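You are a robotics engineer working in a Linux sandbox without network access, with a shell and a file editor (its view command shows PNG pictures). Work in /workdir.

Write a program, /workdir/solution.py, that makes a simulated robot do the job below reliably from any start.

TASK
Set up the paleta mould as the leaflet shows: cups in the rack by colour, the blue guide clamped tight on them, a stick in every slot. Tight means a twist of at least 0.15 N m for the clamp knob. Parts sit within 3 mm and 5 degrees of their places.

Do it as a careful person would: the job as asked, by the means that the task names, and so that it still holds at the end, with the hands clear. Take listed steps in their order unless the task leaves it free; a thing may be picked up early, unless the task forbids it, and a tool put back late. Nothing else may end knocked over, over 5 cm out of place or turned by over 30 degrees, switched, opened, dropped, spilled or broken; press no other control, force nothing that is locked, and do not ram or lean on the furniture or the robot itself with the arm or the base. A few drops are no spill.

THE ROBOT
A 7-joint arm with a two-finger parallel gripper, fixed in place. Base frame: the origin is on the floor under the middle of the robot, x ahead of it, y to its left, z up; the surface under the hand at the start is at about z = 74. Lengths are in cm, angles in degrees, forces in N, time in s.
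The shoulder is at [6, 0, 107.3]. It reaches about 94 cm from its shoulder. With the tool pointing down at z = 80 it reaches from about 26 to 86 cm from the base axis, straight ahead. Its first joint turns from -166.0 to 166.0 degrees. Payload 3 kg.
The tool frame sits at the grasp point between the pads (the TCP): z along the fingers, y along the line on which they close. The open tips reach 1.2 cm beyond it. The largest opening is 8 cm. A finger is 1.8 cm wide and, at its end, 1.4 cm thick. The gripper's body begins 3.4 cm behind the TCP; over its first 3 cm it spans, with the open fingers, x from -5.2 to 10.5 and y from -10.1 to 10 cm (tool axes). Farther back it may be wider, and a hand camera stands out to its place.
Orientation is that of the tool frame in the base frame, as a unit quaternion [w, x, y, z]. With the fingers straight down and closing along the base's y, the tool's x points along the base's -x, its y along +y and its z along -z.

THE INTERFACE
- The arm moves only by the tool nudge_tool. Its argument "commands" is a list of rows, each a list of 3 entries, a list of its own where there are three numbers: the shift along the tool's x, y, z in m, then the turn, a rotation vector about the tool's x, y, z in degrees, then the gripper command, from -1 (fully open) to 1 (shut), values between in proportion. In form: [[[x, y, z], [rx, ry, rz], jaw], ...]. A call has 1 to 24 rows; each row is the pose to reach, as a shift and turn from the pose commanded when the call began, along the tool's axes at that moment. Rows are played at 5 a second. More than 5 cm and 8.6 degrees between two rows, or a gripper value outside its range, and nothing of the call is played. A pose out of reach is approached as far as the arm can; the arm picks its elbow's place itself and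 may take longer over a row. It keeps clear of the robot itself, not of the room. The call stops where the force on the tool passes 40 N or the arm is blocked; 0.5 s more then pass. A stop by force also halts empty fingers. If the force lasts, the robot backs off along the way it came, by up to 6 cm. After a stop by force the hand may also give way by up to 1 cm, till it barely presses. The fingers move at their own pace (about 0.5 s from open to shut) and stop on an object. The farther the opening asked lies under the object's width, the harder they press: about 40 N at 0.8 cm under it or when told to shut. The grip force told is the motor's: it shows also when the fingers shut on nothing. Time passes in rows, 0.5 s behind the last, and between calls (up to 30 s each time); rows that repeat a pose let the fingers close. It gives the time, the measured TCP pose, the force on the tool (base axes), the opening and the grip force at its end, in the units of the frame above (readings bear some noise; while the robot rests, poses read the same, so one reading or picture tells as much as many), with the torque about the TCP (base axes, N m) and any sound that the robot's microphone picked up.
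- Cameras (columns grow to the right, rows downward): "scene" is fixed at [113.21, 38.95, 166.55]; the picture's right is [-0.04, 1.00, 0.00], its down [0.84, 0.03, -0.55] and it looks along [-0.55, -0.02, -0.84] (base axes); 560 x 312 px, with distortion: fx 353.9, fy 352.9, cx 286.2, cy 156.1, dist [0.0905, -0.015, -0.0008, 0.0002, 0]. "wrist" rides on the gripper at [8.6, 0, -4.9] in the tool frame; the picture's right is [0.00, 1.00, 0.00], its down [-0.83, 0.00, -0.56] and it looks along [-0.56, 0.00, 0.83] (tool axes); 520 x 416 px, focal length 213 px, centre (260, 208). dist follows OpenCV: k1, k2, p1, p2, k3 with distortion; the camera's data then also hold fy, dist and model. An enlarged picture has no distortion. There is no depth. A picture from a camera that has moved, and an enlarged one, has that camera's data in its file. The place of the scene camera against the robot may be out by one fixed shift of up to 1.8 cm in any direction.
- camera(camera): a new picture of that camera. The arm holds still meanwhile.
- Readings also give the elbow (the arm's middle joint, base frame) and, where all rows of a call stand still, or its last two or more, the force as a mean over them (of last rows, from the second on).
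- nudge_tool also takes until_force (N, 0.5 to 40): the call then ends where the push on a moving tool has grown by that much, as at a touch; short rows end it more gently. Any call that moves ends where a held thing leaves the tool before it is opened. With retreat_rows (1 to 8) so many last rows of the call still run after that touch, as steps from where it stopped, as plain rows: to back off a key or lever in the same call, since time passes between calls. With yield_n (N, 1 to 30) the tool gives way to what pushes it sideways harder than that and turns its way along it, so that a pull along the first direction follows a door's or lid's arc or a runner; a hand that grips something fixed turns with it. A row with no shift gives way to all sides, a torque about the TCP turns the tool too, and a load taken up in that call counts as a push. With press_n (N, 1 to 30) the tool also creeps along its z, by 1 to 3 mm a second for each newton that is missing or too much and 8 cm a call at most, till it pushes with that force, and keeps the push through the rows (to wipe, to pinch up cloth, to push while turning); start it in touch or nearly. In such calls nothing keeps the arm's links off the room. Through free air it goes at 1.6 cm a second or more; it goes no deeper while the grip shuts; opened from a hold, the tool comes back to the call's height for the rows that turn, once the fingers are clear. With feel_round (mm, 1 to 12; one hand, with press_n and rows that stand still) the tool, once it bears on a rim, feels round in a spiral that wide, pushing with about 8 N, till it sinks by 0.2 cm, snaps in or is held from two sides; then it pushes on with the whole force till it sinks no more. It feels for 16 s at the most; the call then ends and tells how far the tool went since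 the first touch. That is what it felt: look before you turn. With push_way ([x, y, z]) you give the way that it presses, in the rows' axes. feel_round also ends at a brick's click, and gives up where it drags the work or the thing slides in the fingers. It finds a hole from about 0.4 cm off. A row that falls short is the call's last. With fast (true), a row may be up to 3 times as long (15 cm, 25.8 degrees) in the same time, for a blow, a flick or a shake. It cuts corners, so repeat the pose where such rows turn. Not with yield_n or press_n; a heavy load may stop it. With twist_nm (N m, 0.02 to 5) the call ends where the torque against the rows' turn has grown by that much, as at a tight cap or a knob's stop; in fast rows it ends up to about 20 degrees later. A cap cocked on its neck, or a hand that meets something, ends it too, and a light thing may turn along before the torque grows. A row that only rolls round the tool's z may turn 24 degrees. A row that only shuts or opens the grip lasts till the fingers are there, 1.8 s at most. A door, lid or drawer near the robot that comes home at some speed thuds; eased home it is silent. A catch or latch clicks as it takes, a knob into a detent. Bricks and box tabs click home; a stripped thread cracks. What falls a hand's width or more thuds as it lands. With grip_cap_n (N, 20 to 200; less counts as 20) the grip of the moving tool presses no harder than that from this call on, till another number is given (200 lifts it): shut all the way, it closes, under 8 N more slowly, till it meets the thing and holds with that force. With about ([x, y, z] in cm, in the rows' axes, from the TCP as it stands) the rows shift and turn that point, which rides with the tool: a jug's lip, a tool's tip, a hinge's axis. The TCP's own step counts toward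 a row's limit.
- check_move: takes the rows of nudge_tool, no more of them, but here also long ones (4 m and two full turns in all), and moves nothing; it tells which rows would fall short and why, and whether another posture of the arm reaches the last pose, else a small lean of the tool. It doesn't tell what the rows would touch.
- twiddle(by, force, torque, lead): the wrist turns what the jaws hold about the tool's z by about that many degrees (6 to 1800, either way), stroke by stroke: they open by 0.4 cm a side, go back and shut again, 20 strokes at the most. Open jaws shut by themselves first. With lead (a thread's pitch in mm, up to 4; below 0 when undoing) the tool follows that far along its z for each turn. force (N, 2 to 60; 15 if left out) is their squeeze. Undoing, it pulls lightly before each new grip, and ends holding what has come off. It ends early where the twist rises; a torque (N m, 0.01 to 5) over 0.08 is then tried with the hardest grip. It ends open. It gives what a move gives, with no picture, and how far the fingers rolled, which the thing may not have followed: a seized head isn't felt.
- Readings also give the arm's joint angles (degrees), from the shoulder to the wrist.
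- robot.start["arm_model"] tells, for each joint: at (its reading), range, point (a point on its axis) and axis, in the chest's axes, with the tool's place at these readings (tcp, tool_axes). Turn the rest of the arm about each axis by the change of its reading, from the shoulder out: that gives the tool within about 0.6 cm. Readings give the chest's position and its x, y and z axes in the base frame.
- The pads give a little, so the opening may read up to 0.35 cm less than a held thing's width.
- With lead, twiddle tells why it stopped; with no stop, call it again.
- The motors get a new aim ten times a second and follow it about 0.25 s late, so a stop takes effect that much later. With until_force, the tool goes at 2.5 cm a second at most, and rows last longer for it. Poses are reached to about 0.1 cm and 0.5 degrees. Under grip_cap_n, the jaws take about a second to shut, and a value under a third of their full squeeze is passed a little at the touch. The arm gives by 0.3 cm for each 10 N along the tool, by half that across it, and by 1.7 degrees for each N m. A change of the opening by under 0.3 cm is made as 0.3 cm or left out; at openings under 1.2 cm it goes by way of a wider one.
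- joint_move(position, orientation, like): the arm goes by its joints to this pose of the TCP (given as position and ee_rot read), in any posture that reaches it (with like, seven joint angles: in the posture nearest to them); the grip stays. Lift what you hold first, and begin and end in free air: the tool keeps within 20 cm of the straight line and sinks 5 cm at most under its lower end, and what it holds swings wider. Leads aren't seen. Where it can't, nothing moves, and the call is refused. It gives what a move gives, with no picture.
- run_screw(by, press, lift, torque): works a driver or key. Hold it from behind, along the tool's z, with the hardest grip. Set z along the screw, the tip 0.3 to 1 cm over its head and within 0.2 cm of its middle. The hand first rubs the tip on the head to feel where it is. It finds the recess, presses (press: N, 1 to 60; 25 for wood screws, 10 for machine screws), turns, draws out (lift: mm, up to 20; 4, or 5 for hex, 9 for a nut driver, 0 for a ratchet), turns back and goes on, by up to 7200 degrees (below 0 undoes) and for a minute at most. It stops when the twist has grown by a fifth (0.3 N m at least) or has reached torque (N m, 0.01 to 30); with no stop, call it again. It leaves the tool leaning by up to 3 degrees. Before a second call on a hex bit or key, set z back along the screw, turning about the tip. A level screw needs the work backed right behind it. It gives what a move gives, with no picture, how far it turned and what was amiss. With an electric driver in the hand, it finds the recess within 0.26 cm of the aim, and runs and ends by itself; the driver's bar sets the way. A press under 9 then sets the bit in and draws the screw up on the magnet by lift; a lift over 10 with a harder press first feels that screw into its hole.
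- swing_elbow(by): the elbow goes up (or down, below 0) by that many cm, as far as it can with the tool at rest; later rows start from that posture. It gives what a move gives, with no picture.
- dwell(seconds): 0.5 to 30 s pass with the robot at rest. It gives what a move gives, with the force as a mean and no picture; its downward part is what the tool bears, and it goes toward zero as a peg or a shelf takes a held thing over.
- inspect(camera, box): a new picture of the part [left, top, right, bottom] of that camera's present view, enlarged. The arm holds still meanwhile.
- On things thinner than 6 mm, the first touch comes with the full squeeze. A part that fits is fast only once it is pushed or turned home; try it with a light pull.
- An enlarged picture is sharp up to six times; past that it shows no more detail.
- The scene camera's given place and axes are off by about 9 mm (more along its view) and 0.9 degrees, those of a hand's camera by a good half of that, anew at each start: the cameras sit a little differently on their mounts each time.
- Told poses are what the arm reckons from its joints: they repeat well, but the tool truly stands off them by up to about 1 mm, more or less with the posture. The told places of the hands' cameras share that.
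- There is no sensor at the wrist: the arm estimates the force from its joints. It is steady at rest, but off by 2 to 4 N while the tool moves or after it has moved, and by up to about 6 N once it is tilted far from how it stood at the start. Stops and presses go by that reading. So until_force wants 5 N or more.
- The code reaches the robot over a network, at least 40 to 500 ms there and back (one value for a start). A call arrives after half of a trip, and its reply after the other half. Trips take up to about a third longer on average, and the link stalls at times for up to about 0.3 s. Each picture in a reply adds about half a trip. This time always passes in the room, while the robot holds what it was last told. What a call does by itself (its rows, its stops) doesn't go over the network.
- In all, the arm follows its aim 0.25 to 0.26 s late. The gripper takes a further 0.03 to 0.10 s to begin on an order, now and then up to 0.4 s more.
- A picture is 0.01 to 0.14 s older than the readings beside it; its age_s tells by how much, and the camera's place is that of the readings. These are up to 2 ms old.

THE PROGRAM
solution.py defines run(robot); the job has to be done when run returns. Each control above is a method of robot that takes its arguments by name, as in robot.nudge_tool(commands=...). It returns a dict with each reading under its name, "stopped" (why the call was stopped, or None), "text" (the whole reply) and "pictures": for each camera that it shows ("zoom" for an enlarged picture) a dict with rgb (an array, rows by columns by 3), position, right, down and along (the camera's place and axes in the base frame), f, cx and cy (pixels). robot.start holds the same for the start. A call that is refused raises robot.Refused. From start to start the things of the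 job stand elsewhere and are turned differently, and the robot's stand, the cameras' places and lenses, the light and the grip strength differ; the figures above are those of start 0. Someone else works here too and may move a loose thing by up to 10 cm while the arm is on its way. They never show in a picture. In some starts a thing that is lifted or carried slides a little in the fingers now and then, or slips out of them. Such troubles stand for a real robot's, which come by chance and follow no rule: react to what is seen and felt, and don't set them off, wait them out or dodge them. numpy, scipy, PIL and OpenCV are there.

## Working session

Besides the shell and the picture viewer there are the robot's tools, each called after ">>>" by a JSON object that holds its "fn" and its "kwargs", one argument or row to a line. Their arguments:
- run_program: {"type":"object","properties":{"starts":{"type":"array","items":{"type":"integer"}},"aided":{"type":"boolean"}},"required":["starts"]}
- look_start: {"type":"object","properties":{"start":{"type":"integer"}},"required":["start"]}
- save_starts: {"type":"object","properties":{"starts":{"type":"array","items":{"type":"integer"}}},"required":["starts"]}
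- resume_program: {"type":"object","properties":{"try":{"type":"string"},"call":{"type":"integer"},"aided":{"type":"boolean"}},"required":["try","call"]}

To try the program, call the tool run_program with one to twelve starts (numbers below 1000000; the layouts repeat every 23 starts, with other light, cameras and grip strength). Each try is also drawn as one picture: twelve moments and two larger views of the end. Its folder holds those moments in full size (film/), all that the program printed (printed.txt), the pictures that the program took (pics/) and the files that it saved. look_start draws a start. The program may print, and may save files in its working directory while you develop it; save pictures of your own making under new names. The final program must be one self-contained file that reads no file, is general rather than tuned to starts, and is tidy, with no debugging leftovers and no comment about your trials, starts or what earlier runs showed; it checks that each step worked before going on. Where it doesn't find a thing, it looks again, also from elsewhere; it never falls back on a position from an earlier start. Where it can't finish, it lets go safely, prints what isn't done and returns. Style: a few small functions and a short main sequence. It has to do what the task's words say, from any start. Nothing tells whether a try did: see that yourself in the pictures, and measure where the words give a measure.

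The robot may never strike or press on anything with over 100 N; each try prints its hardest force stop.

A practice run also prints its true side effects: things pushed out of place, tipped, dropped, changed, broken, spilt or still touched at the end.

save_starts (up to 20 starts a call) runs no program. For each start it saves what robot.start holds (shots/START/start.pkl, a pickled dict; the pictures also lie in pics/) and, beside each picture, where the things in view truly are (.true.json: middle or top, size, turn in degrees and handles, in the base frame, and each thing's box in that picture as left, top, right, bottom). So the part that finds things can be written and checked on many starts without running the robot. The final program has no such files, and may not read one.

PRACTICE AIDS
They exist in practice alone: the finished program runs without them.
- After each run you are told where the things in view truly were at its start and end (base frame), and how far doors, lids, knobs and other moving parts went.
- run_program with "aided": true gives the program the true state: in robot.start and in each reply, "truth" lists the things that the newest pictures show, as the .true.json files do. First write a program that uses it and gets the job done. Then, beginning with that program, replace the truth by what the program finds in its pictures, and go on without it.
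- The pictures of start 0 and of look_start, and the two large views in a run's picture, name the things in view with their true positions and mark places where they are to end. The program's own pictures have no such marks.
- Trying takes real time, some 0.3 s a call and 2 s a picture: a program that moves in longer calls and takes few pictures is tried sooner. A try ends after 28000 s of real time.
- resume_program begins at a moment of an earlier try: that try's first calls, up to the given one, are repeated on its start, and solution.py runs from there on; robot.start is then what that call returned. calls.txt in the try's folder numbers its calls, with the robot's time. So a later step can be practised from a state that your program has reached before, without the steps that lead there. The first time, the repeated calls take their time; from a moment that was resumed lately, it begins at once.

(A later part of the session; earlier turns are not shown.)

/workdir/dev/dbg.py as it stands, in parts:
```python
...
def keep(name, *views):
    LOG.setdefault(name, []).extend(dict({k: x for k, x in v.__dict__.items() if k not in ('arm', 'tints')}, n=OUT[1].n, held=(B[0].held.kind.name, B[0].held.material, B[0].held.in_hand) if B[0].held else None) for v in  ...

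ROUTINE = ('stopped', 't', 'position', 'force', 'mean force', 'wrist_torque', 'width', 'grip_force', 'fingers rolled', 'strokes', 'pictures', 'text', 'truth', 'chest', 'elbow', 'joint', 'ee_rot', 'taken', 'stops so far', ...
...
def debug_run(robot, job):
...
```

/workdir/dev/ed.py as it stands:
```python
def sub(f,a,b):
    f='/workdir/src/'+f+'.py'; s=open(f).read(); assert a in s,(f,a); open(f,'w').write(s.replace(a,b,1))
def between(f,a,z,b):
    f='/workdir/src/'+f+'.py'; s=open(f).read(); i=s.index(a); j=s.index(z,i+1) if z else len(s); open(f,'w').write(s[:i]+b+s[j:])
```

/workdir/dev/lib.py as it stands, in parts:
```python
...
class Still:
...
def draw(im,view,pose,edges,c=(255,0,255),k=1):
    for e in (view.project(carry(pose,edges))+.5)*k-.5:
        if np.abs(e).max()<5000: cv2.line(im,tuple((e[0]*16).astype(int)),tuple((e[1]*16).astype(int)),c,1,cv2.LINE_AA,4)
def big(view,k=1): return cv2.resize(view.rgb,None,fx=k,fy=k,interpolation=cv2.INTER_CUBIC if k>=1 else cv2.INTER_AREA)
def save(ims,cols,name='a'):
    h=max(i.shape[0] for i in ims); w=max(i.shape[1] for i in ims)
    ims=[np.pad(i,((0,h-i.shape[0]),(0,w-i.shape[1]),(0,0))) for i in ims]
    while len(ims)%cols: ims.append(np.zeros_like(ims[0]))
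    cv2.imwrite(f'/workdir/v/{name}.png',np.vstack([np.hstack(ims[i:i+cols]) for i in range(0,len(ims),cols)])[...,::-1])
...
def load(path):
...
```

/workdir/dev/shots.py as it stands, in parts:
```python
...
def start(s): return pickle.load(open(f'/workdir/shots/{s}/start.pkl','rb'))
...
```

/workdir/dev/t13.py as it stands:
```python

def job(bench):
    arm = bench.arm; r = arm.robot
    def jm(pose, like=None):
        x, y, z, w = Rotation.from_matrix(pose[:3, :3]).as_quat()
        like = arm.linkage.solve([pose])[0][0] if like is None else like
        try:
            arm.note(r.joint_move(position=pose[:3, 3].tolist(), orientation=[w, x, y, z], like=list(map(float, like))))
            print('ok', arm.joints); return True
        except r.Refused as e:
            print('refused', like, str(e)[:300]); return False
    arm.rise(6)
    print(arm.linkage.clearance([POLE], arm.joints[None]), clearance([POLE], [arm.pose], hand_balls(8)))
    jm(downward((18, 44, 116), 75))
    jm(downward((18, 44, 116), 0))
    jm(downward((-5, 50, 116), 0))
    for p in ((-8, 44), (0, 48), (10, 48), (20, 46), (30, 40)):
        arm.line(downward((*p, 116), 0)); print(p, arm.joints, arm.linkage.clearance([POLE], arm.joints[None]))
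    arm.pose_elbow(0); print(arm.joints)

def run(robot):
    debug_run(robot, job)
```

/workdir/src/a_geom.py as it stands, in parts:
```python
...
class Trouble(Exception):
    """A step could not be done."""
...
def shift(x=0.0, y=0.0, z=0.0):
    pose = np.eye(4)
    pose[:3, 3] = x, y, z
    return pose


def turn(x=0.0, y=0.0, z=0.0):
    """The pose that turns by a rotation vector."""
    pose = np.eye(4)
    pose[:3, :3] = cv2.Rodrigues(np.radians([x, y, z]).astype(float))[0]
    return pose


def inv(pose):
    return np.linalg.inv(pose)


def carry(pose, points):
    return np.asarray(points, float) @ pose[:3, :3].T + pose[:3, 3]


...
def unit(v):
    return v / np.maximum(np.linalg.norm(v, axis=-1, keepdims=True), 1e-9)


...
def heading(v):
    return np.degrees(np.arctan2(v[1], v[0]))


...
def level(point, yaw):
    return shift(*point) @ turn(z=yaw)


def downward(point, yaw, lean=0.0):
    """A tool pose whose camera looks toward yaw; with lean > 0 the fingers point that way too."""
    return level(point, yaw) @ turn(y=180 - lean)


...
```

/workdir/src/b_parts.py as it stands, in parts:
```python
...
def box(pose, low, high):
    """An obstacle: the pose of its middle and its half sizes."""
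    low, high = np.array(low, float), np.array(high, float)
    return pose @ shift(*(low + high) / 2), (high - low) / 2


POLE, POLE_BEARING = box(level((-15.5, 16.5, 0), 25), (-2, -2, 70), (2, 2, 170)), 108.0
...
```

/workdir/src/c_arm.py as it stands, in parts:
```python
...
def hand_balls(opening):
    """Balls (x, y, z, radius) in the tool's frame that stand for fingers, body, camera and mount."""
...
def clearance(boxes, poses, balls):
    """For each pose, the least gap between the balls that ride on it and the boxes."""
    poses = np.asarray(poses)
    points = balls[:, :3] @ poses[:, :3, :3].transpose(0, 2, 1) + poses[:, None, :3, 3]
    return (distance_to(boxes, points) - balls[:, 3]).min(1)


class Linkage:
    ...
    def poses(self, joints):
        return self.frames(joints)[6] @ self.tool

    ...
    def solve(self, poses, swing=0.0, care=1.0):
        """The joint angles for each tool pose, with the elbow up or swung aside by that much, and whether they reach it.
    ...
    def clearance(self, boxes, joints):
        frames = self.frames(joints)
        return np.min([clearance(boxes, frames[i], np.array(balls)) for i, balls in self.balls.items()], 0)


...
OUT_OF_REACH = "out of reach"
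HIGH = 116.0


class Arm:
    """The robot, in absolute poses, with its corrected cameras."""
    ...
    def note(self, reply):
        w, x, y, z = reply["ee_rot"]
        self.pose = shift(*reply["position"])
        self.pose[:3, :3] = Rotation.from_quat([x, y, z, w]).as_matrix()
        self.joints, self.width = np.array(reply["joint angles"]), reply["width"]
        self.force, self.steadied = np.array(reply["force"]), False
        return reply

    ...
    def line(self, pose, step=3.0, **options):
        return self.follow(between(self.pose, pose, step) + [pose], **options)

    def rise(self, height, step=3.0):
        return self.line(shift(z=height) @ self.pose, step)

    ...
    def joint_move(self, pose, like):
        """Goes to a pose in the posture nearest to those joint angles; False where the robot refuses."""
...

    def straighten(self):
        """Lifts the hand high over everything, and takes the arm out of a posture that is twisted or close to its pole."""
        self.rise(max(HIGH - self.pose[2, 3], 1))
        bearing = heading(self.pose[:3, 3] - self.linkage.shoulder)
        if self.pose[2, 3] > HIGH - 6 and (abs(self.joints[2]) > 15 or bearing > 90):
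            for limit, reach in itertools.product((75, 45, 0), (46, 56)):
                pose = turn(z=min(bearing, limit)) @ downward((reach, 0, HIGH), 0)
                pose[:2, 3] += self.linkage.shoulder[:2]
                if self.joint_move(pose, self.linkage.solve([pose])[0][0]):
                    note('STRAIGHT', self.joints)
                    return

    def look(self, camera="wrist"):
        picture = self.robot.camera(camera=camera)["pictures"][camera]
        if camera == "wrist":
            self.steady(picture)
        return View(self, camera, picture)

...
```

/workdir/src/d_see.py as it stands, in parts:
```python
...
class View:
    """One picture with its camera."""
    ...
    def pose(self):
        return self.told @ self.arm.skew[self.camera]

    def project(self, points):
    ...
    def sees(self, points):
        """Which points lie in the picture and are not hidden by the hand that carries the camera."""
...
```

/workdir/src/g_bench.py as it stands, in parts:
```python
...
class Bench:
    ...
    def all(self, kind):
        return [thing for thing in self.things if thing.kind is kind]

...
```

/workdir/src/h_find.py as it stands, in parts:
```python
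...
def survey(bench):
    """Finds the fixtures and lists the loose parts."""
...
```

View /workdir/v/a.png

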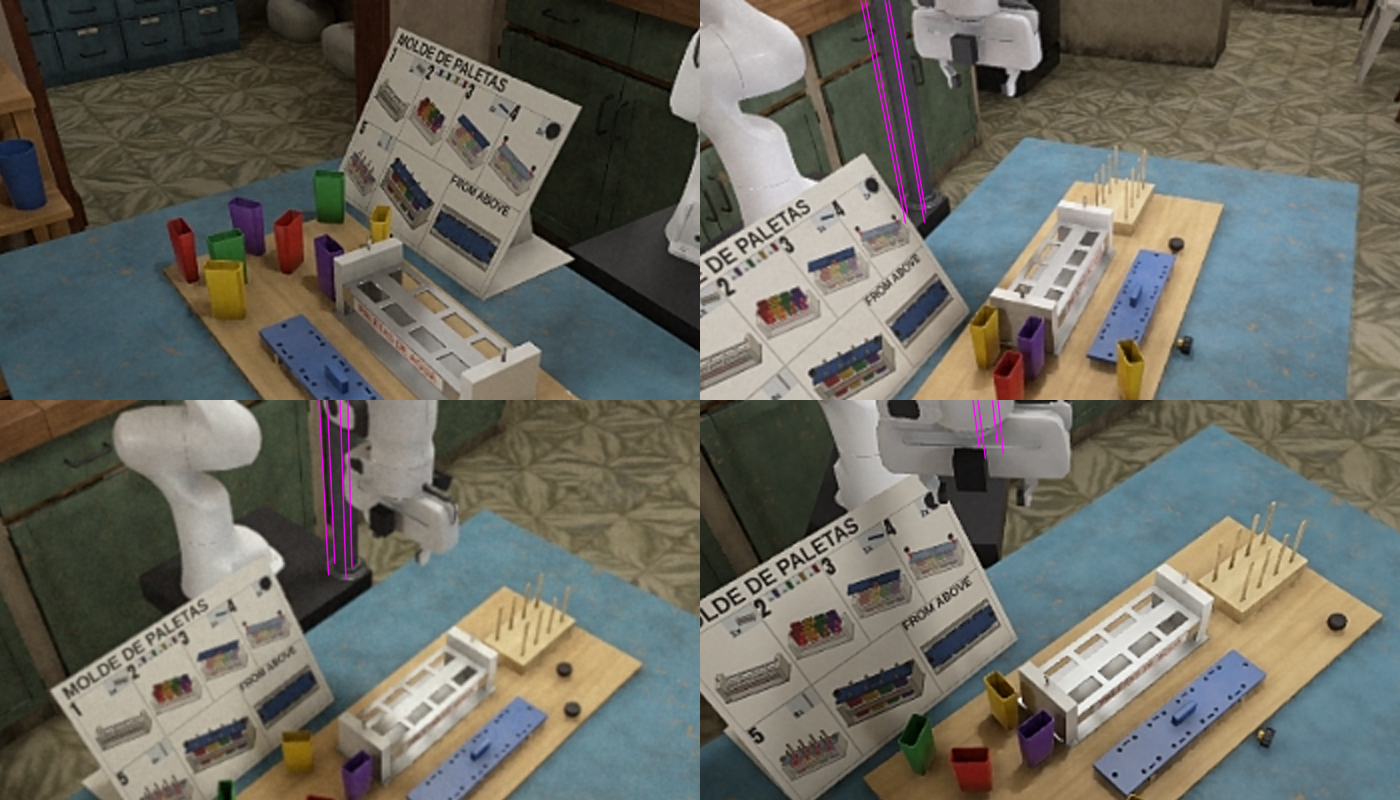

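```bash
cd /workdir && python3 - <<'E'
s=open('dev/t13.py').read()
a=s.index("    arm.rise(6)"); b=s.index("def run(")
s=s[:a]+'''    print(arm.joints)
    for z in (113, 116, 119, 122, 125, 128, 131, 134):
        arm.rise(z - arm.pose[2, 3]); print(z, arm.joints, [round(arm.linkage.clearance([box(level((-15.5, 16.5, 0), 25), (-2, -2, 70), (2, 2, top))], arm.joints[None])[0], 1) for top in (118, 122, 126, 130)])
        if jm(downward((18, 44, 116), 75)): break

'''+s[b:]
open('dev/t13.py','w').write(s)
E
dev/mk t13
```

```text
(no output)
```

>>> {"fn": "run_program", "kwargs": {
  "starts": [84,15],
  "aided": true
}}

```text
start 84: the program ran to its end; ended at 10 s after 16 calls; force stops 0; side effects: none; picture: runs/047_start84/film.png
truly, at the start (base frame, cm): red paleta cup middle [35.0, 62.0, 79.6], turned -58.0 degrees; paleta stick middle [-17.5, 62.3, 80.9], turned -180.0 degrees; red paleta cup middle [41.7, 76.3, 79.6], turned 178.0 degrees; paleta stick middle [-17.5, 56.3, 80.9], turned -180.0 degrees; yellow paleta cup middle [28.5, 49.7, 79.6], turned 136.0 degrees; paleta stick middle [-21.7, 62.3, 80.9], turned -180.0 degrees; yellow paleta cup middle [28.8, 75.3, 79.6], turned 52.0 degrees; paleta stick middle [-21.7, 56.3, 80.9], turned -180.0 degrees; green paleta cup middle [35.7, 71.9, 79.6], turned -94.0 degrees; paleta stick middle [-25.9, 62.3, 80.9], turned -180.0 degrees; green paleta cup middle [43.8, 49.8, 79.6], turned -133.0 degrees; paleta stick middle [-25.9, 56.3, 80.9], turned -180.0 degrees; purple paleta cup middle [25.5, 60.5, 79.6], turned -180.0 degrees; paleta stick middle [-30.1, 62.3, 80.9], turned -180.0 degrees; purple paleta cup middle [42.7, 65.3, 79.6], turned 29.0 degrees; paleta stick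 middle [-30.1, 56.3, 80.9], turned -180.0 degrees
truly, at the end (base frame, cm): red paleta cup middle [35.0, 62.0, 79.6], turned -58.0 degrees; paleta stick middle [-17.5, 62.3, 80.9], turned -180.0 degrees; red paleta cup middle [41.7, 76.3, 79.6], turned 178.0 degrees; paleta stick middle [-17.5, 56.3, 80.9], turned -180.0 degrees; yellow paleta cup middle [28.5, 49.7, 79.6], turned 136.0 degrees; paleta stick middle [-21.7, 62.3, 80.9], turned -180.0 degrees; yellow paleta cup middle [28.8, 75.3, 79.6], turned 52.0 degrees; paleta stick middle [-21.7, 56.3, 80.9], turned -180.0 degrees; green paleta cup middle [35.7, 71.9, 79.6], turned -94.0 degrees; paleta stick middle [-25.9, 62.3, 80.9], turned -180.0 degrees; green paleta cup middle [43.8, 49.8, 79.6], turned -133.0 degrees; paleta stick middle [-25.9, 56.3, 80.9], turned -180.0 degrees; purple paleta cup middle [25.5, 60.5, 79.6], turned -180.0 degrees; paleta stick middle [-30.1, 62.3, 80.9], turned -180.0 degrees; purple paleta cup middle [42.7, 65.3, 79.6], turned 29.0 degrees; paleta stick middle [-30.1, 56.3, 80.9], turned -180.0 degrees
[ 57.8 -43.5  50.4 138.2  33.1  75.7  89.9]
113 [ 57.8 -44.   48.3 135.1  31.8  79.5  90.2] [np.float64(12.6), np.float64(9.2), np.float64(5.9), np.float64(1.9)]
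refused [ 74.71 -18.74   0.   125.51   0.    73.23  -0.27] it found no way there; nothing moved
116 [ 57.5 -44.   46.3 131.3  30.3  83.5  90.6] [np.float64(15.2), np.float64(11.7), np.float64(8.0), np.float64(4.0)]
refused [ 74.71 -18.74   0.   125.51   0.    73.23  -0.27] it found no way there; nothing moved
119 [ 57.  -43.5  44.6 127.   28.9  87.5  91.1] [np.float64(18.1), np.float64(14.3), np.float64(10.3), np.float64(6.3)]
refused [ 74.71 -18.74   0.   125.51   0.    73.23  -0.27] it found no way there; nothing moved
122 [ 56.4 -42.7  43.2 122.6  27.7  91.2  91.6] [np.float64(20.0), np.float64(16.1), np.float64(12.3), np.float64(8.5)]
refused [ 74.71 -18.74   0.   125.51   0.    73.23  -0.27] it found no way there; nothing moved
125 [ 25.  -65.9  47.3 114.3  46.9 113.5  71.8] [np.float64(12.5), np.float64(10.6), np.float64(7.8), np.float64(4.9)]
refused [ 74.71 -18.74   0.   125.51   0.    73.23  -0.27] it found no way there; nothing moved
128 [ 25.  -65.9  47.3 114.3  46.9 113.5  71.8] [np.float64(12.5), np.float64(10.6), np.float64(7.8), np.float64(4.9)]
refused [ 74.71 -18.74   0.   125.51   0.    73.23  -0.27] it found no way there; nothing moved
131 [ 25.  -65.9  47.3 114.3  46.9 113.5  71.8] [np.float64(12.5), np.float64(10.6), np.float64(7.8), np.float64(4.9)]
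refused [ 74.71 -18.74   0.   125.51   0.    73.23  -0.27] it found no way there; nothing moved
134 [ 25.  -65.9  47.3 114.3  46.9 113.5  71.8] [np.float64(12.5), np.float64(10.6), np.float64(7.8), np.float64(4.9)]
refused [ 74.71 -18.74   0.   125.51   0.    73.23  -0.27] it found no way there; nothing moved

start 15: the program ran to its end; ended at 11 s after 16 calls; force stops 0; side effects: none; picture: runs/047_start15/film.png
truly, at the start (base frame, cm): red paleta cup middle [35.0, 62.0, 79.6], turned -58.0 degrees; paleta stick middle [-17.5, 62.3, 80.9], turned 180.0 degrees; red paleta cup middle [41.7, 76.3, 79.6], turned 178.0 degrees; paleta stick middle [-17.5, 56.3, 80.9], turned 180.0 degrees; yellow paleta cup middle [28.5, 49.7, 79.6], turned 136.0 degrees; paleta stick middle [-21.7, 62.3, 80.9], turned 180.0 degrees; yellow paleta cup middle [28.8, 75.3, 79.6], turned 52.0 degrees; paleta stick middle [-21.7, 56.3, 80.9], turned 180.0 degrees; green paleta cup middle [35.7, 71.9, 79.6], turned -94.0 degrees; paleta stick middle [-25.9, 62.3, 80.9], turned 180.0 degrees; green paleta cup middle [43.8, 49.8, 79.6], turned -133.0 degrees; paleta stick middle [-25.9, 56.3, 80.9], turned 180.0 degrees; purple paleta cup middle [25.5, 60.5, 79.6], turned -180.0 degrees; paleta stick middle [-30.1, 62.3, 80.9], turned 180.0 degrees; purple paleta cup middle [42.7, 65.3, 79.6], turned 29.0 degrees; paleta stick middle [-30.1, 56.3, 80.9], turned 180.0 degrees
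truly, at the end (base frame, cm): red paleta cup middle [35.0, 62.0, 79.6], turned -58.0 degrees; paleta stick middle [-17.5, 62.3, 80.9], turned 180.0 degrees; red paleta cup middle [41.7, 76.3, 79.6], turned 178.0 degrees; paleta stick middle [-17.5, 56.3, 80.9], turned 180.0 degrees; yellow paleta cup middle [28.5, 49.7, 79.6], turned 136.0 degrees; paleta stick middle [-21.7, 62.3, 80.9], turned 180.0 degrees; yellow paleta cup middle [28.8, 75.3, 79.6], turned 52.0 degrees; paleta stick middle [-21.7, 56.3, 80.9], turned 180.0 degrees; green paleta cup middle [35.7, 71.9, 79.6], turned -94.0 degrees; paleta stick middle [-25.9, 62.3, 80.9], turned 180.0 degrees; green paleta cup middle [43.8, 49.8, 79.6], turned -133.0 degrees; paleta stick middle [-25.9, 56.3, 80.9], turned 180.0 degrees; purple paleta cup middle [25.5, 60.5, 79.6], turned -180.0 degrees; paleta stick middle [-30.1, 62.3, 80.9], turned 180.0 degrees; purple paleta cup middle [42.7, 65.3, 79.6], turned 29.0 degrees; paleta stick middle [-30.1, 56.3, 80.9], turned 180.0 degrees
[ 59.  -36.8  53.1 133.1  30.   73.5  96.4]
113 [ 59.  -37.3  51.4 130.6  29.2  76.7  96.6] [np.float64(13.5), np.float64(10.2), np.float64(6.5), np.float64(2.5)]
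refused [ 74.74 -18.75   0.   125.47  -0.    73.28  -0.25] it found no way there; nothing moved
116 [ 58.9 -37.6  49.6 126.8  28.1  80.9  96.9] [np.float64(16.1), np.float64(12.6), np.float64(8.6), np.float64(4.6)]
refused [ 74.74 -18.75   0.   125.47  -0.    73.28  -0.25] it found no way there; nothing moved
119 [ 58.5 -37.4  48.1 122.8  27.   84.9  97.4] [np.float64(18.7), np.float64(14.7), np.float64(10.7), np.float64(6.7)]
refused [ 74.74 -18.75   0.   125.47  -0.    73.28  -0.25] it found no way there; nothing moved
122 [ 57.9 -36.7  46.8 118.3  25.9  88.9  97.9] [np.float64(20.5), np.float64(16.5), np.float64(12.6), np.float64(8.7)]
refused [ 74.74 -18.75   0.   125.47  -0.    73.28  -0.25] it found no way there; nothing moved
125 [ 25.2 -63.1  51.  109.8  48.4 112.1  77.3] [np.float64(12.5), np.float64(10.7), np.float64(8.3), np.float64(5.3)]
refused [ 74.74 -18.75   0.   125.47  -0.    73.28  -0.25] it found no way there; nothing moved
128 [ 25.3 -63.1  51.  109.8  48.4 112.1  77.3] [np.float64(12.5), np.float64(10.7), np.float64(8.3), np.float64(5.4)]
refused [ 74.74 -18.75   0.   125.47  -0.    73.28  -0.25] it found no way there; nothing moved
131 [ 25.3 -63.1  51.  109.8  48.4 112.1  77.3] [np.float64(12.5), np.float64(10.7), np.float64(8.3), np.float64(5.4)]
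refused [ 74.74 -18.75   0.   125.47  -0.    73.28  -0.25] it found no way there; nothing moved
134 [ 25.3 -63.1  51.  109.8  48.4 112.1  77.3] [np.float64(12.5), np.float64(10.7), np.float64(8.3), np.float64(5.4)]
refused [ 74.74 -18.75   0.   125.47  -0.    73.28  -0.25] it found no way there; nothing moved
```

```bash
cd /workdir && ls runs/047_start84/film runs/047_start15/film; cat > /tmp/t4.py <<'E'
import sys; sys.path.insert(0,'/workdir/dev')
from lib import *
best=[]
for n in range(43):
    try: r=Still(n)
    except Exception: continue
    arm=Arm(r); v=View(arm,'scene',r.start['pictures']['scene'])
    zs=np.arange(70,190,2.); pts=np.stack([0*zs-15.5,0*zs+16.5,zs],1); s=v.sees(pts)
    if s.any(): best.append((zs[s].max(),n))
print(sorted(best)[::-1])
ims=[]
for _,n in sorted(best)[::-1][:4]:
    r=Still(n); arm=Arm(r); v=View(arm,'scene',r.start['pictures']['scene']); im=big(v,1.3).copy()
    draw(im,v,np.eye(4),np.array([[(-15.5,16.5,z),(-15.5,16.5,z+2)] for z in range(70,190,10)]),k=1.3); ims.append(im)
save(ims,2)
E
python3 /tmp/t4.py
```

```text
runs/047_start15/film:
00_0s.png
01_0s.png
02_0s.png
03_7s.png
04_7s.png
05_7s.png
06_7s.png
07_7s.png
08_7s.png
09_11s.png
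10_11s.png
11_11s.png

runs/047_start84/film:
00_0s.png
01_0s.png
02_0s.png
03_7s.png
04_7s.png
05_7s.png
06_7s.png
07_7s.png
08_7s.png
09_10s.png
10_10s.png
11_10s.png
[(np.float64(122.0), 32), (np.float64(118.0), 15), (np.float64(118.0), 1), (np.float64(114.0), 27), (np.float64(112.0), 14), (np.float64(110.0), 28), (np.float64(108.0), 38), (np.float64(108.0), 17), (np.float64(108.0), 10), (np.float64(106.0), 39), (np.float64(106.0), 37), (np.float64(106.0), 34), (np.float64(106.0), 24), (np.float64(106.0), 16), (np.float64(104.0), 42), (np.float64(104.0), 25), (np.float64(104.0), 23), (np.float64(104.0), 9), (np.float64(104.0), 7), (np.float64(102.0), 2), (np.float64(98.0), 13), (np.float64(96.0), 31), (np.float64(96.0), 8), (np.float64(96.0), 5), (np.float64(96.0), 3), (np.float64(92.0), 40), (np.float64(90.0), 33), (np.float64(90.0), 29), (np.float64(90.0), 26), (np.float64(90.0), 18), (np.float64(88.0), 22), (np.float64(88.0), 11), (np.float64(86.0), 19), (np.float64(84.0), 6), (np.float64(84.0), 4), (np.float64(82.0), 30), (np.float64(82.0), 20), (np.float64(80.0), 41), (np.float64(80.0), 12), (np.float64(80.0), 0), (np.float64(74.0), 21), (np.float64(70.0), 36)]
```

View /workdir/v/a.png

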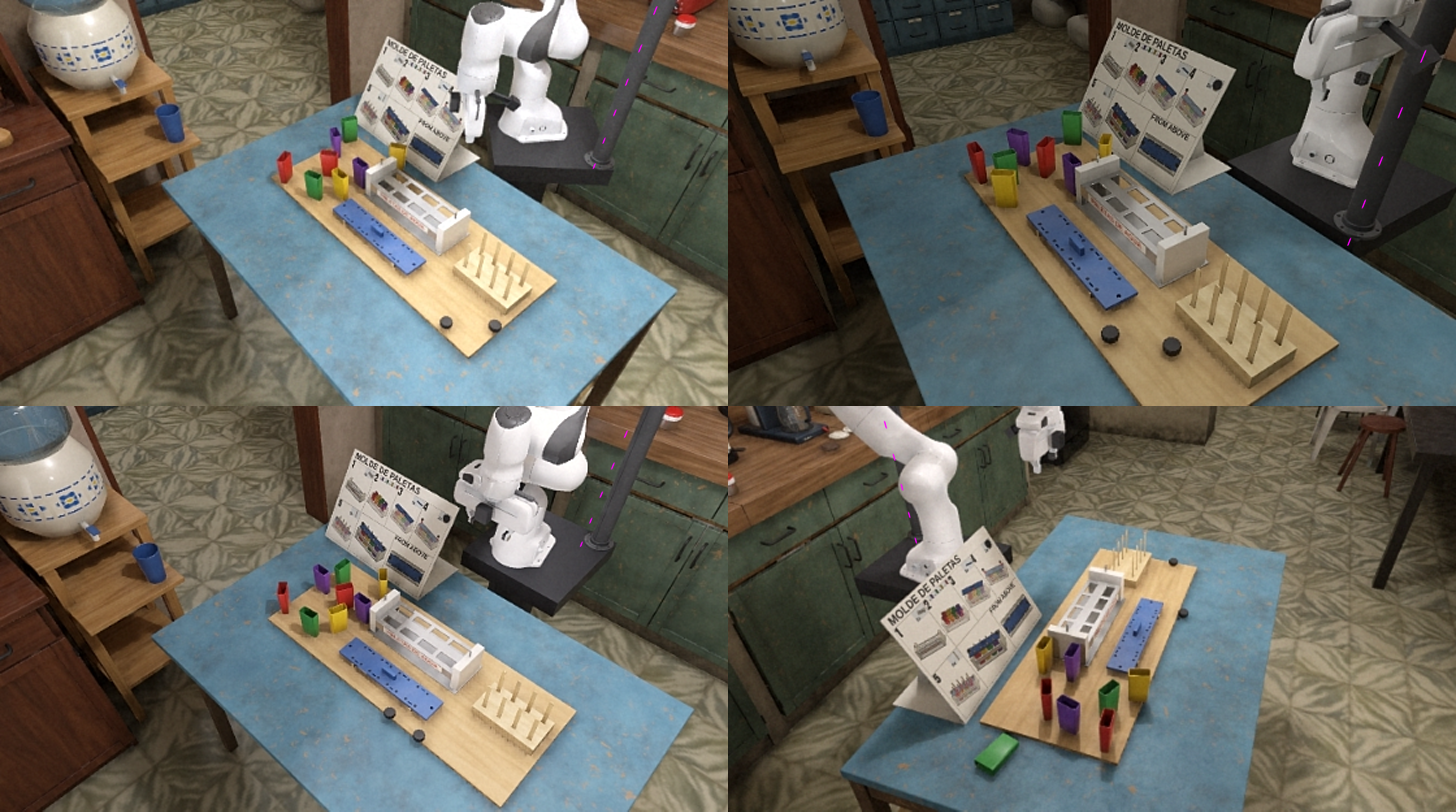

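```bash
cd /workdir && python3 - <<'E'
s=open('dev/t13.py').read()
a=s.index("    print(arm.joints)\n"); b=s.index("def run(")
s=s[:a]+'''    arm.rise(120 - arm.pose[2, 3])
    mount = arm.mounts[0]
    for eye in ((22, 52, 128), (30, 40, 135), (5, 60, 130)):
        for roll in (0, 180, 90, -90):
            z = unit(np.array([-15.5, 16.5, 135]) - eye); x = unit(np.cross(z, Z)); y = np.cross(z, x)
            cam = shift(*eye); cam[:3, :3] = np.stack([x, y, z], 1)
            pose = cam @ turn(z=roll) @ inv(mount)
            j, ok = arm.linkage.solve([pose], care=0.2)
            if pose[2, 3] > 112 and jm(pose, j[0]):
                keep('pole', arm.look()); break

'''+s[b:]
open('dev/t14.py','w').write(s)
E
dev/mk t14
```

```text
(no output)
```

>>> {"fn": "run_program", "kwargs": {
  "starts": [61],
  "aided": true
}}

```text
start 61: the program ran to its end; ended at 18 s after 12 calls; force stops 0; side effects: none; picture: runs/048_start61/film.png
truly, at the start (base frame, cm): red paleta cup middle [35.0, 62.0, 79.6], turned -58.0 degrees; paleta stick middle [-17.5, 62.3, 80.9], turned -180.0 degrees; red paleta cup middle [41.7, 76.3, 79.6], turned 178.0 degrees; paleta stick middle [-17.5, 56.3, 80.9], turned -180.0 degrees; yellow paleta cup middle [28.5, 49.7, 79.6], turned 136.0 degrees; paleta stick middle [-21.7, 62.3, 80.9], turned -180.0 degrees; yellow paleta cup middle [28.8, 75.3, 79.6], turned 52.0 degrees; paleta stick middle [-21.7, 56.3, 80.9], turned -180.0 degrees; green paleta cup middle [35.7, 71.9, 79.6], turned -94.0 degrees; paleta stick middle [-25.9, 62.3, 80.9], turned -180.0 degrees; green paleta cup middle [43.8, 49.8, 79.6], turned -133.0 degrees; paleta stick middle [-25.9, 56.3, 80.9], turned -180.0 degrees;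 purple paleta cup middle [25.5, 60.5, 79.6], turned -180.0 degrees; paleta stick middle [-30.1, 62.3, 80.9], turned -180.0 degrees; purple paleta cup middle [42.7, 65.3, 79.6], turned 29.0 degrees; paleta stick middle [-30.1, 56.3, 80.9], turned -180.0 degrees
truly, at the end (base frame, cm): red paleta cup middle [35.0, 62.0, 79.6], turned -58.0 degrees; paleta stick middle [-17.5, 62.3, 80.9], turned -180.0 degrees; red paleta cup middle [41.7, 76.3, 79.6], turned 178.0 degrees; paleta stick middle [-17.5, 56.3, 80.9], turned -180.0 degrees; yellow paleta cup middle [28.5, 49.7, 79.6], turned 136.0 degrees; paleta stick middle [-21.7, 62.3, 80.9], turned -180.0 degrees; yellow paleta cup middle [28.8, 75.3, 79.6], turned 52.0 degrees; paleta stick middle [-21.7, 56.3, 80.9], turned -180.0 degrees; green paleta cup middle [35.7, 71.9, 79.6], turned -94.0 degrees; paleta stick middle [-25.9, 62.3, 80.9], turned -180.0 degrees; green paleta cup middle [43.8, 49.8, 79.6], turned -133.0 degrees; paleta stick middle [-25.9, 56.3, 80.9], turned -180.0 degrees; purple paleta cup middle [25.5, 60.5, 79.6], turned -180.0 degrees; paleta stick middle [-30.1, 62.3, 80.9], turned -180.0 degrees; purple paleta cup middle [42.7, 65.3, 79.6], turned 29.0 degrees; paleta stick middle [-30.1, 56.3, 80.9], turned -180.0 degrees
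refused [ 61.81  29.33   0.   102.2   97.57 166.29  85.3 ] it found no way there; nothing moved
refused [  62.55   31.61    0.     44.86   51.39  157.91 -121.96] it found no way there; nothing moved
ok [  50.7    8.8   -3.1  102.9   74.   139.8 -201.9]
refused [ 45.22  13.66   0.   112.02  89.27 165.25  78.97] it found no way there; nothing moved
ok [  52.1   10.3   -4.1   63.5   43.2  154.  -128.3]
refused [ 81.56  37.62   0.    88.   113.67 166.03 103.32] it found no way there; nothing moved
refused [ 78.74  59.69   0.    31.    90.22 172.06 -80.49] it found no way there; nothing moved
ok [  65.2   20.2    3.9   85.2   77.4  140.7 -195.2]
```

```bash
cd /workdir && cat > /tmp/t5.py <<'E'
import sys; sys.path.insert(0,'/workdir/dev')
from lib import *
L=load('runs/048_start61/log.pkl'); ims=[]
for v in L['pole']:
    im=big(v,1).copy()
    draw(im,v,np.eye(4),np.array([[(-15.5,16.5,z),(-15.5,16.5,z+2)] for z in range(70,190,10)]),k=1)
    for z in range(70,190,10):
        p=v.project(np.array([(-15.5,16.5,z)]))[0]; cv2.putText(im,str(z),(int(p[0])+4,int(p[1])),0,.35,(255,255,0),1)
    ims.append(im)
save(ims,3)
E
python3 /tmp/t5.py
```

```text
(no output)
```

View /workdir/v/a.png

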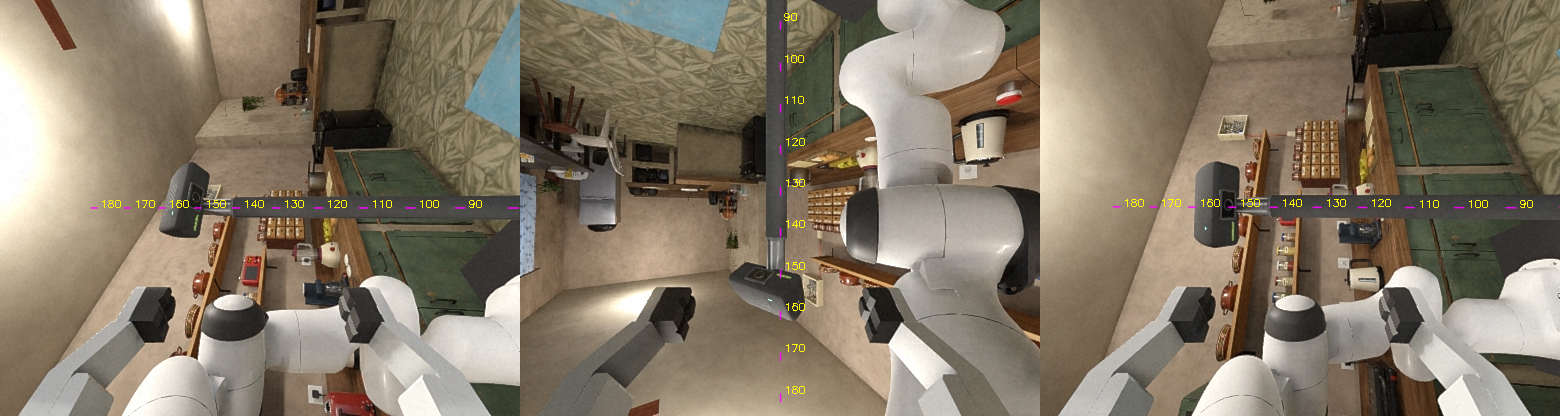

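```bash
cd /workdir && python3 - <<'E'
s=open('dev/t13.py').read()
a=s.index("    print(arm.joints)\n"); b=s.index("def run(")
s=s[:a]+'''    def st(tag, rep=None): print(tag, arm.pose[:3, 3], arm.joints, arm.linkage.clearance([POLE], arm.joints[None]), rep and rep['text'][:0], rep and [k[:150] + str(rep[k])[:150] for k in rep if not k.startswith(ROUTINE)], rep and rep['stopped'])
    st('start')
    for d in ((15, 0, 0), (30, 10, 0), (10, 10, 5), (0, 15, 0), (-10, 10, 0)):
        step = inv(arm.pose) @ shift(*d) @ arm.pose
        print(d, r.check_move(commands=[[(step[:3, 3] / 100).tolist(), [0, 0, 0], -1]])['text'][:330])
    for by in (2, 5, 10):
        st('swing', arm.note(r.swing_elbow(by=by)))
    jm(downward((18, 44, 116), 75))

'''+s[b:]
open('dev/t14.py','w').write(s)
E
dev/mk t14
```

```text
(no output)
```

>>> {"fn": "run_program", "kwargs": {
  "starts": [84],
  "aided": true
}}

```text
start 84: the program ran to its end; ended at 3 s after 9 calls; force stops 0; side effects: none; picture: runs/049_start84/film.png
truly, at the start (base frame, cm): red paleta cup middle [35.0, 62.0, 79.6], turned -58.0 degrees; paleta stick middle [-17.5, 62.3, 80.9], turned -180.0 degrees; red paleta cup middle [41.7, 76.3, 79.6], turned 178.0 degrees; paleta stick middle [-17.5, 56.3, 80.9], turned -180.0 degrees; yellow paleta cup middle [28.5, 49.7, 79.6], turned 136.0 degrees; paleta stick middle [-21.7, 62.3, 80.9], turned -180.0 degrees; yellow paleta cup middle [28.8, 75.3, 79.6], turned 52.0 degrees; paleta stick middle [-21.7, 56.3, 80.9], turned -180.0 degrees; green paleta cup middle [35.7, 71.9, 79.6], turned -94.0 degrees; paleta stick middle [-25.9, 62.3, 80.9], turned -180.0 degrees; green paleta cup middle [43.8, 49.8, 79.6], turned -133.0 degrees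; paleta stick middle [-25.9, 56.3, 80.9], turned -180.0 degrees; purple paleta cup middle [25.5, 60.5, 79.6], turned -180.0 degrees; paleta stick middle [-30.1, 62.3, 80.9], turned -180.0 degrees; purple paleta cup middle [42.7, 65.3, 79.6], turned 29.0 degrees; paleta stick middle [-30.1, 56.3, 80.9], turned -180.0 degrees
truly, at the end (base frame, cm): red paleta cup middle [35.0, 62.0, 79.6], turned -58.0 degrees; paleta stick middle [-17.5, 62.3, 80.9], turned -180.0 degrees; red paleta cup middle [41.7, 76.3, 79.6], turned 178.0 degrees; paleta stick middle [-17.5, 56.3, 80.9], turned -180.0 degrees; yellow paleta cup middle [28.5, 49.7, 79.6], turned 136.0 degrees; paleta stick middle [-21.7, 62.3, 80.9], turned -180.0 degrees; yellow paleta cup middle [28.8, 75.3, 79.6], turned 52.0 degrees; paleta stick middle [-21.7, 56.3, 80.9], turned -180.0 degrees; green paleta cup middle [35.7, 71.9, 79.6], turned -94.0 degrees; paleta stick middle [-25.9, 62.3, 80.9], turned -180.0 degrees; green paleta cup middle [43.8, 49.8, 79.6], turned -133.0 degrees; paleta stick middle [-25.9, 56.3, 80.9], turned -180.0 degrees; purple paleta cup middle [25.5, 60.5, 79.6], turned -180.0 degrees; paleta stick middle [-30.1, 62.3, 80.9], turned -180.0 degrees; purple paleta cup middle [42.7, 65.3, 79.6], turned 29.0 degrees; paleta stick middle [-30.1, 56.3, 80.9], turned -180.0 degrees
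start [-13.31  35.91 110.3 ] [ 57.8 -43.5  50.4 138.2  33.1  75.7  89.9] [-4.78] None None None
(15, 0, 0) would fall short: row 1 (row 1: the arm would meet the robot's body; short by 7.0 cm and 0.0 degrees; another posture of the arm reaches the last pose)
(30, 10, 0) would fall short: row 1 (row 1: the arm would meet the robot's body; short by 24.8 cm and 0.0 degrees; another posture of the arm reaches the last pose)
(10, 10, 5) would fall short: row 1 (row 1: the arm would meet the robot's body; short by 7.3 cm and 0.0 degrees; another posture of the arm reaches the last pose)
(0, 15, 0) every row is in reach
(-10, 10, 0) every row is in reach
swing [-13.3   35.91 110.3 ] [ 57.8 -43.5  50.4 138.2  33.2  75.7  89.9] [-4.78]  [] None
swing [-13.3   35.91 110.3 ] [ 57.8 -43.5  50.4 138.2  33.2  75.7  89.9] [-4.78]  ['out of reach, approached as far as the arm canrow 1'] None
swing [-13.3   35.91 110.3 ] [ 57.8 -43.5  50.4 138.2  33.2  75.7  89.9] [-4.78]  ['out of reach, approached as far as the arm canrow 1'] None
refused [ 74.71 -18.74   0.   125.51   0.    73.23  -0.27] it found no way there; nothing moved
```

```bash
cd /workdir && cat > /tmp/t6.py <<'E'
import sys; sys.path.insert(0,'/workdir/dev')
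from lib import *
arm=Arm(Still(15)); K=arm.linkage
print(K.range.tolist())
MAST=[POLE,box(shift(-15.5,16.5),(-9,-9,148),(9,9,164))]
def check(qs):
    out=[]
    for a,b in zip(qs,qs[1:]):
        q=np.linspace(a,b,25); P=K.poses(q)
        out.append((K.clearance(MAST,q).min().round(1),clearance(MAST,P,hand_balls(8)).min().round(1),P[:,:3,3].min(0).round().tolist(),P[:,:3,3].max(0).round().tolist()))
    return out
for br,r in ((110,40),(118,41),(121,44),(112,50),(128,50),(125,38)):
  for sw in (45,60):
    p=K.shoulder*(1,1,0)+carry(turn(z=br),(r,0,116))
    q0,ok0=K.solve([downward(p,0)],sw)
    far=downward(carry(shift(*K.shoulder*(1,1,0))@turn(z=142),(52,0,118)),0)
    q,ok=K.solve([far],sw+15); q=q[0]
    up=q.copy(); up[[1,3,5]]=-45,45,40
    print(br,r,sw,K.clearance(MAST,q0).round(1),q.round(),ok)
    if br==110:
        for c in check([q,up,np.array([45,-45,0,45,0,40,0.]),np.array([45,-18,0,125,0,73,0.])]): print('    ',c)
E
python3 /tmp/t6.py
python3 - <<'E'
s=open('/workdir/dev/t14.py').read()
a=s.index("    for d in ((15"); b=s.index("def run(")
s=s[:a]+'''    for d in ((-5, 0, 3), (-5, 0, 3), (-5, 0, 0), (-5, -2, 0)):
        print(arm.line(shift(*d) @ arm.pose)); st('moved')
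    q = arm.joints.copy(); up = q.copy(); up[[1, 3, 5]] = -45, 45, 40
    for goal in (up, np.array([45, -45, 0, 45, 0, 40, 0.]), np.array([45, -18, 0, 125, 0, 73, 0.])):
        for like in np.linspace(arm.joints, goal, 4)[1:]:
            jm(arm.linkage.poses(like[None])[0], like); st('  ')

'''+s[b:]
open('/workdir/dev/t14.py','w').write(s)
E
dev/mk t14
```

```text
[[-164.0, 164.0], [-99.0, 99.0], [-164.0, 164.0], [6.0, 174.0], [-164.0, 164.0], [-33.0, 179.0], [-209.0, 119.0]]
110 40 45 [-3.7] [ 74. -17.  60. 111.  15.  78. 130.] [False]
     (np.float64(-3.2), np.float64(10.0), [-49.0, -24.0, 118.0], [-35.0, 33.0, 177.0])
     (np.float64(13.1), np.float64(19.7), [-46.0, -24.0, 177.0], [-7.0, -7.0, 195.0])
     (np.float64(3.3), np.float64(20.9), [-7.0, -13.0, 116.0], [41.0, 35.0, 195.0])
110 40 60 [-1.7] [ 63. -19.  75. 112.  13.  72. 131.] [False]
     (np.float64(-0.1), np.float64(16.2), [-58.0, -19.0, 114.0], [-38.0, 32.0, 169.0])
     (np.float64(13.1), np.float64(16.5), [-57.0, -19.0, 169.0], [-7.0, -3.0, 195.0])
     (np.float64(3.3), np.float64(20.9), [-7.0, -13.0, 116.0], [41.0, 35.0, 195.0])
118 41 45 [-5.] [ 74. -17.  60. 111.  15.  78. 130.] [False]
118 41 60 [0.8] [ 63. -19.  75. 112.  13.  72. 131.] [False]
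121 44 45 [-5.5] [ 74. -17.  60. 111.  15.  78. 130.] [False]
121 44 60 [2.1] [ 63. -19.  75. 112.  13.  72. 131.] [False]
112 50 45 [-1.7] [ 74. -17.  60. 111.  15.  78. 130.] [False]
112 50 60 [-4.] [ 63. -19.  75. 112.  13.  72. 131.] [False]
128 50 45 [-5.1] [ 74. -17.  60. 111.  15.  78. 130.] [False]
128 50 60 [-2.3] [ 63. -19.  75. 112.  13.  72. 131.] [False]
125 38 45 [-1.6] [ 74. -17.  60. 111.  15.  78. 130.] [False]
125 38 60 [1.] [ 63. -19.  75. 112.  13.  72. 131.] [False]
```

>>> {"fn": "run_program", "kwargs": {
  "starts": [84],
  "aided": true
}}

```text
start 84: the program ran to its end; ended at 19 s after 13 calls; force stops 0; side effects: none; picture: runs/050_start84/film.png
truly, at the start (base frame, cm): red paleta cup middle [35.0, 62.0, 79.6], turned -58.0 degrees; paleta stick middle [-17.5, 62.3, 80.9], turned -180.0 degrees; red paleta cup middle [41.7, 76.3, 79.6], turned 178.0 degrees; paleta stick middle [-17.5, 56.3, 80.9], turned -180.0 degrees; yellow paleta cup middle [28.5, 49.7, 79.6], turned 136.0 degrees; paleta stick middle [-21.7, 62.3, 80.9], turned -180.0 degrees; yellow paleta cup middle [28.8, 75.3, 79.6], turned 52.0 degrees; paleta stick middle [-21.7, 56.3, 80.9], turned -180.0 degrees; green paleta cup middle [35.7, 71.9, 79.6], turned -94.0 degrees; paleta stick middle [-25.9, 62.3, 80.9], turned -180.0 degrees; green paleta cup middle [43.8, 49.8, 79.6], turned -133.0 degrees; paleta stick middle [-25.9, 56.3, 80.9], turned -180.0 degrees; purple paleta cup middle [25.5, 60.5, 79.6], turned -180.0 degrees; paleta stick middle [-30.1, 62.3, 80.9], turned -180.0 degrees; purple paleta cup middle [42.7, 65.3, 79.6], turned 29.0 degrees; paleta stick middle [-30.1, 56.3, 80.9], turned -180.0 degrees
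truly, at the end (base frame, cm): red paleta cup middle [35.0, 62.0, 79.6], turned -58.0 degrees; paleta stick middle [-17.5, 62.3, 80.9], turned -180.0 degrees; red paleta cup middle [41.7, 76.3, 79.6], turned 178.0 degrees; paleta stick middle [-17.5, 56.3, 80.9], turned -180.0 degrees; yellow paleta cup middle [28.5, 49.7, 79.6], turned 136.0 degrees; paleta stick middle [-21.7, 62.3, 80.9], turned -180.0 degrees; yellow paleta cup middle [28.8, 75.3, 79.6], turned 52.0 degrees; paleta stick middle [-21.7, 56.3, 80.9], turned -180.0 degrees; green paleta cup middle [35.7, 71.9, 79.6], turned -94.0 degrees; paleta stick middle [-25.9, 62.3, 80.9], turned -180.0 degrees; green paleta cup middle [43.8, 49.8, 79.6], turned -133.0 degrees; paleta stick middle [-25.9, 56.3, 80.9], turned -180.0 degrees; purple paleta cup middle [25.5, 60.5, 79.6], turned -180.0 degrees; paleta stick middle [-30.1, 62.3, 80.9], turned -180.0 degrees; purple paleta cup middle [42.7, 65.3, 79.6], turned 29.0 degrees; paleta stick middle [-30.1, 56.3, 80.9], turned -180.0 degrees
start [-13.31  35.91 110.3 ] [ 57.8 -43.5  50.4 138.2  33.1  75.7  89.9] [-4.78] None None None
None
moved [-18.3   35.95 113.27] [ 57.3 -42.   53.5 130.4  33.1  79.8  95.8] [-2.03] None None None
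None
moved [-23.29  35.89 116.28] [ 55.5 -39.7  57.5 121.7  32.8  83.7 101.7] [0.57] None None None
None
moved [-28.29  35.86 116.35] [ 52.4 -37.2  64.6 115.9  33.3  83.5 107.2] [1.96] None None None
None
moved [-33.3   33.89 116.27] [ 49.3 -40.4  70.  111.3  37.6  86.  110.6] [4.81] None None None
ok [ 49.4 -41.9  70.   89.1  37.5  70.7 110.6]
   [-47.04  32.74 135.55] [ 49.4 -41.9  70.   89.1  37.5  70.7 110.6] [10.92] None None None
ok [ 48.4 -44.4  69.3  66.3  39.1  56.5 110.4]
   [-56.77  19.65 155.44] [ 48.4 -44.4  69.3  66.3  39.1  56.5 110.4] [17.43] None None None
ok [ 48.4 -46.2  68.   44.4  40.8  40.9 110.1]
   [-58.74  -3.46 170.19] [ 48.4 -46.2  68.   44.4  40.8  40.9 110.1] [18.47] None None None
ok [ 47.5 -45.8  45.4  44.7  27.   40.6  73.3]
   [-42.69   1.48 183.09] [ 47.5 -45.8  45.4  44.7  27.   40.6  73.3] [17.16] None None None
ok [ 46.1 -45.3  22.7  44.6  13.6  40.7  36.4]
   [-24.14  -1.84 192.04] [ 46.1 -45.3  22.7  44.6  13.6  40.7  36.4] [15.11] None None None
ok [ 45.  -45.   -0.1  45.    0.4  40.   -0.5]
   [ -6.89 -12.91 195.38] [ 45.  -45.   -0.1  45.    0.4  40.   -0.5] [16.32] None None None
ok [ 43.4 -36.2   0.3  72.1   1.7  50.7  -0.9]
   [ 22.98  16.98 183.61] [ 43.4 -36.2   0.3  72.1   1.7  50.7  -0.9] [12.26] None None None
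ok [ 43.3 -27.1   1.1  98.5   1.   61.9  -0.6]
   [ 39.81  33.87 151.48] [ 43.3 -27.1   1.1  98.5   1.   61.9  -0.6] [13.23] None None None
ok [ 43.4 -17.9   1.5 124.9   0.3  73.1  -0.2]
   [ 38.55  32.52 115.86] [ 43.4 -17.9   1.5 124.9   0.3  73.1  -0.2] [12.94] None None None
```

```bash
cd /workdir && python3 - <<'E'
import sys; sys.path.insert(0,'dev')
from ed import *
between('c_arm','    def straighten(self','    def look(self','''    def take_posture(self, joints, moves=1):
        postures = np.linspace(self.joints, joints, moves + 1)[1:]
        return all(self.joint_move(pose, like) for pose, like in zip(self.linkage.poses(postures), postures))

    def leave_pole(self):
        """Frees an arm that stands close to the robot's pole: forward if it can, else behind the pole and over its top."""
        ahead = (25 * self.pose[0, :3] / 100).tolist()
        if "fall short" not in self.robot.check_move(commands=[[ahead, [0, 0, 0], -1]])["text"]:
            self.line(shift(x=25) @ self.pose)
            return
        self.line(shift(*BEHIND_POLE - self.pose[:3, 3]) @ self.pose)
        raised = self.joints.copy()
        raised[[1, 3, 5]] = -45, 45, 40
        if not all(self.take_posture(joints, 3) for joints in (raised, (45, -45, 0, 45, 0, 40, 0), (45, *PLAIN))):
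            raise Trouble("the arm is caught at its pole")

    def straighten(self):
        """Lifts the hand high over everything, and takes the arm out of a twisted posture."""
        self.rise(max(HIGH - self.pose[2, 3], 1))
        bearing = heading(self.pose[:3, 3] - self.linkage.shoulder)
        plain = (min(bearing, 75), *PLAIN)
        if self.pose[2, 3] > HIGH - 6 and (abs(self.joints[2]) > 15 or bearing > 90) and not self.take_posture(plain) and bearing > 90:
            self.leave_pole()
            self.take_posture(plain)
        note('STRAIGHT', self.joints)

''')
sub('c_arm','''HIGH = 116.0
''','''HIGH = 116.0
PLAIN = (-18, 0, 125, 0, 73, 0)
BEHIND_POLE = np.array([-34.0, 34.0, HIGH])
''')
E
cat > dev/t12.py <<'E'

def job(bench):
    arm = bench.arm
    a = arm.joints, arm.linkage.clearance([POLE], arm.joints[None])
    survey(bench)
    print('ok', *a, arm.joints, sum(t.astray for t in bench.things))

def run(robot):
    debug_run(robot, job)
E
dev/mk t12
```

```text
(no output)
```

>>> {"fn": "save_starts", "kwargs": {
  "starts": [107,130,153,176,199,222,245,268,291,314,106,129,152,175,198,221,244,267,290,313]
}}

```text
shots/107: start.pkl, pics/000_scene.true.json, pics/000_wrist.true.json
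shots/130: start.pkl, pics/000_scene.true.json, pics/000_wrist.true.json
shots/153: start.pkl, pics/000_scene.true.json, pics/000_wrist.true.json
shots/176: start.pkl, pics/000_scene.true.json, pics/000_wrist.true.json
shots/199: start.pkl, pics/000_scene.true.json, pics/000_wrist.true.json
shots/222: start.pkl, pics/000_scene.true.json, pics/000_wrist.true.json
shots/245: start.pkl, pics/000_scene.true.json, pics/000_wrist.true.json
shots/268: start.pkl, pics/000_scene.true.json, pics/000_wrist.true.json
shots/291: start.pkl, pics/000_scene.true.json, pics/000_wrist.true.json
shots/314: start.pkl, pics/000_scene.true.json, pics/000_wrist.true.json
shots/106: start.pkl, pics/000_scene.true.json, pics/000_wrist.true.json
shots/129: start.pkl, pics/000_scene.true.json, pics/000_wrist.true.json
shots/152: start.pkl, pics/000_scene.true.json, pics/000_wrist.true.json
shots/175: start.pkl, pics/000_scene.true.json, pics/000_wrist.true.json
shots/198: start.pkl, pics/000_scene.true.json, pics/000_wrist.true.json
shots/221: start.pkl, pics/000_scene.true.json, pics/000_wrist.true.json
shots/244: start.pkl, pics/000_scene.true.json, pics/000_wrist.true.json
shots/267: start.pkl, pics/000_scene.true.json, pics/000_wrist.true.json
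shots/290: start.pkl, pics/000_scene.true.json, pics/000_wrist.true.json
shots/313: start.pkl, pics/000_scene.true.json, pics/000_wrist.true.json
```

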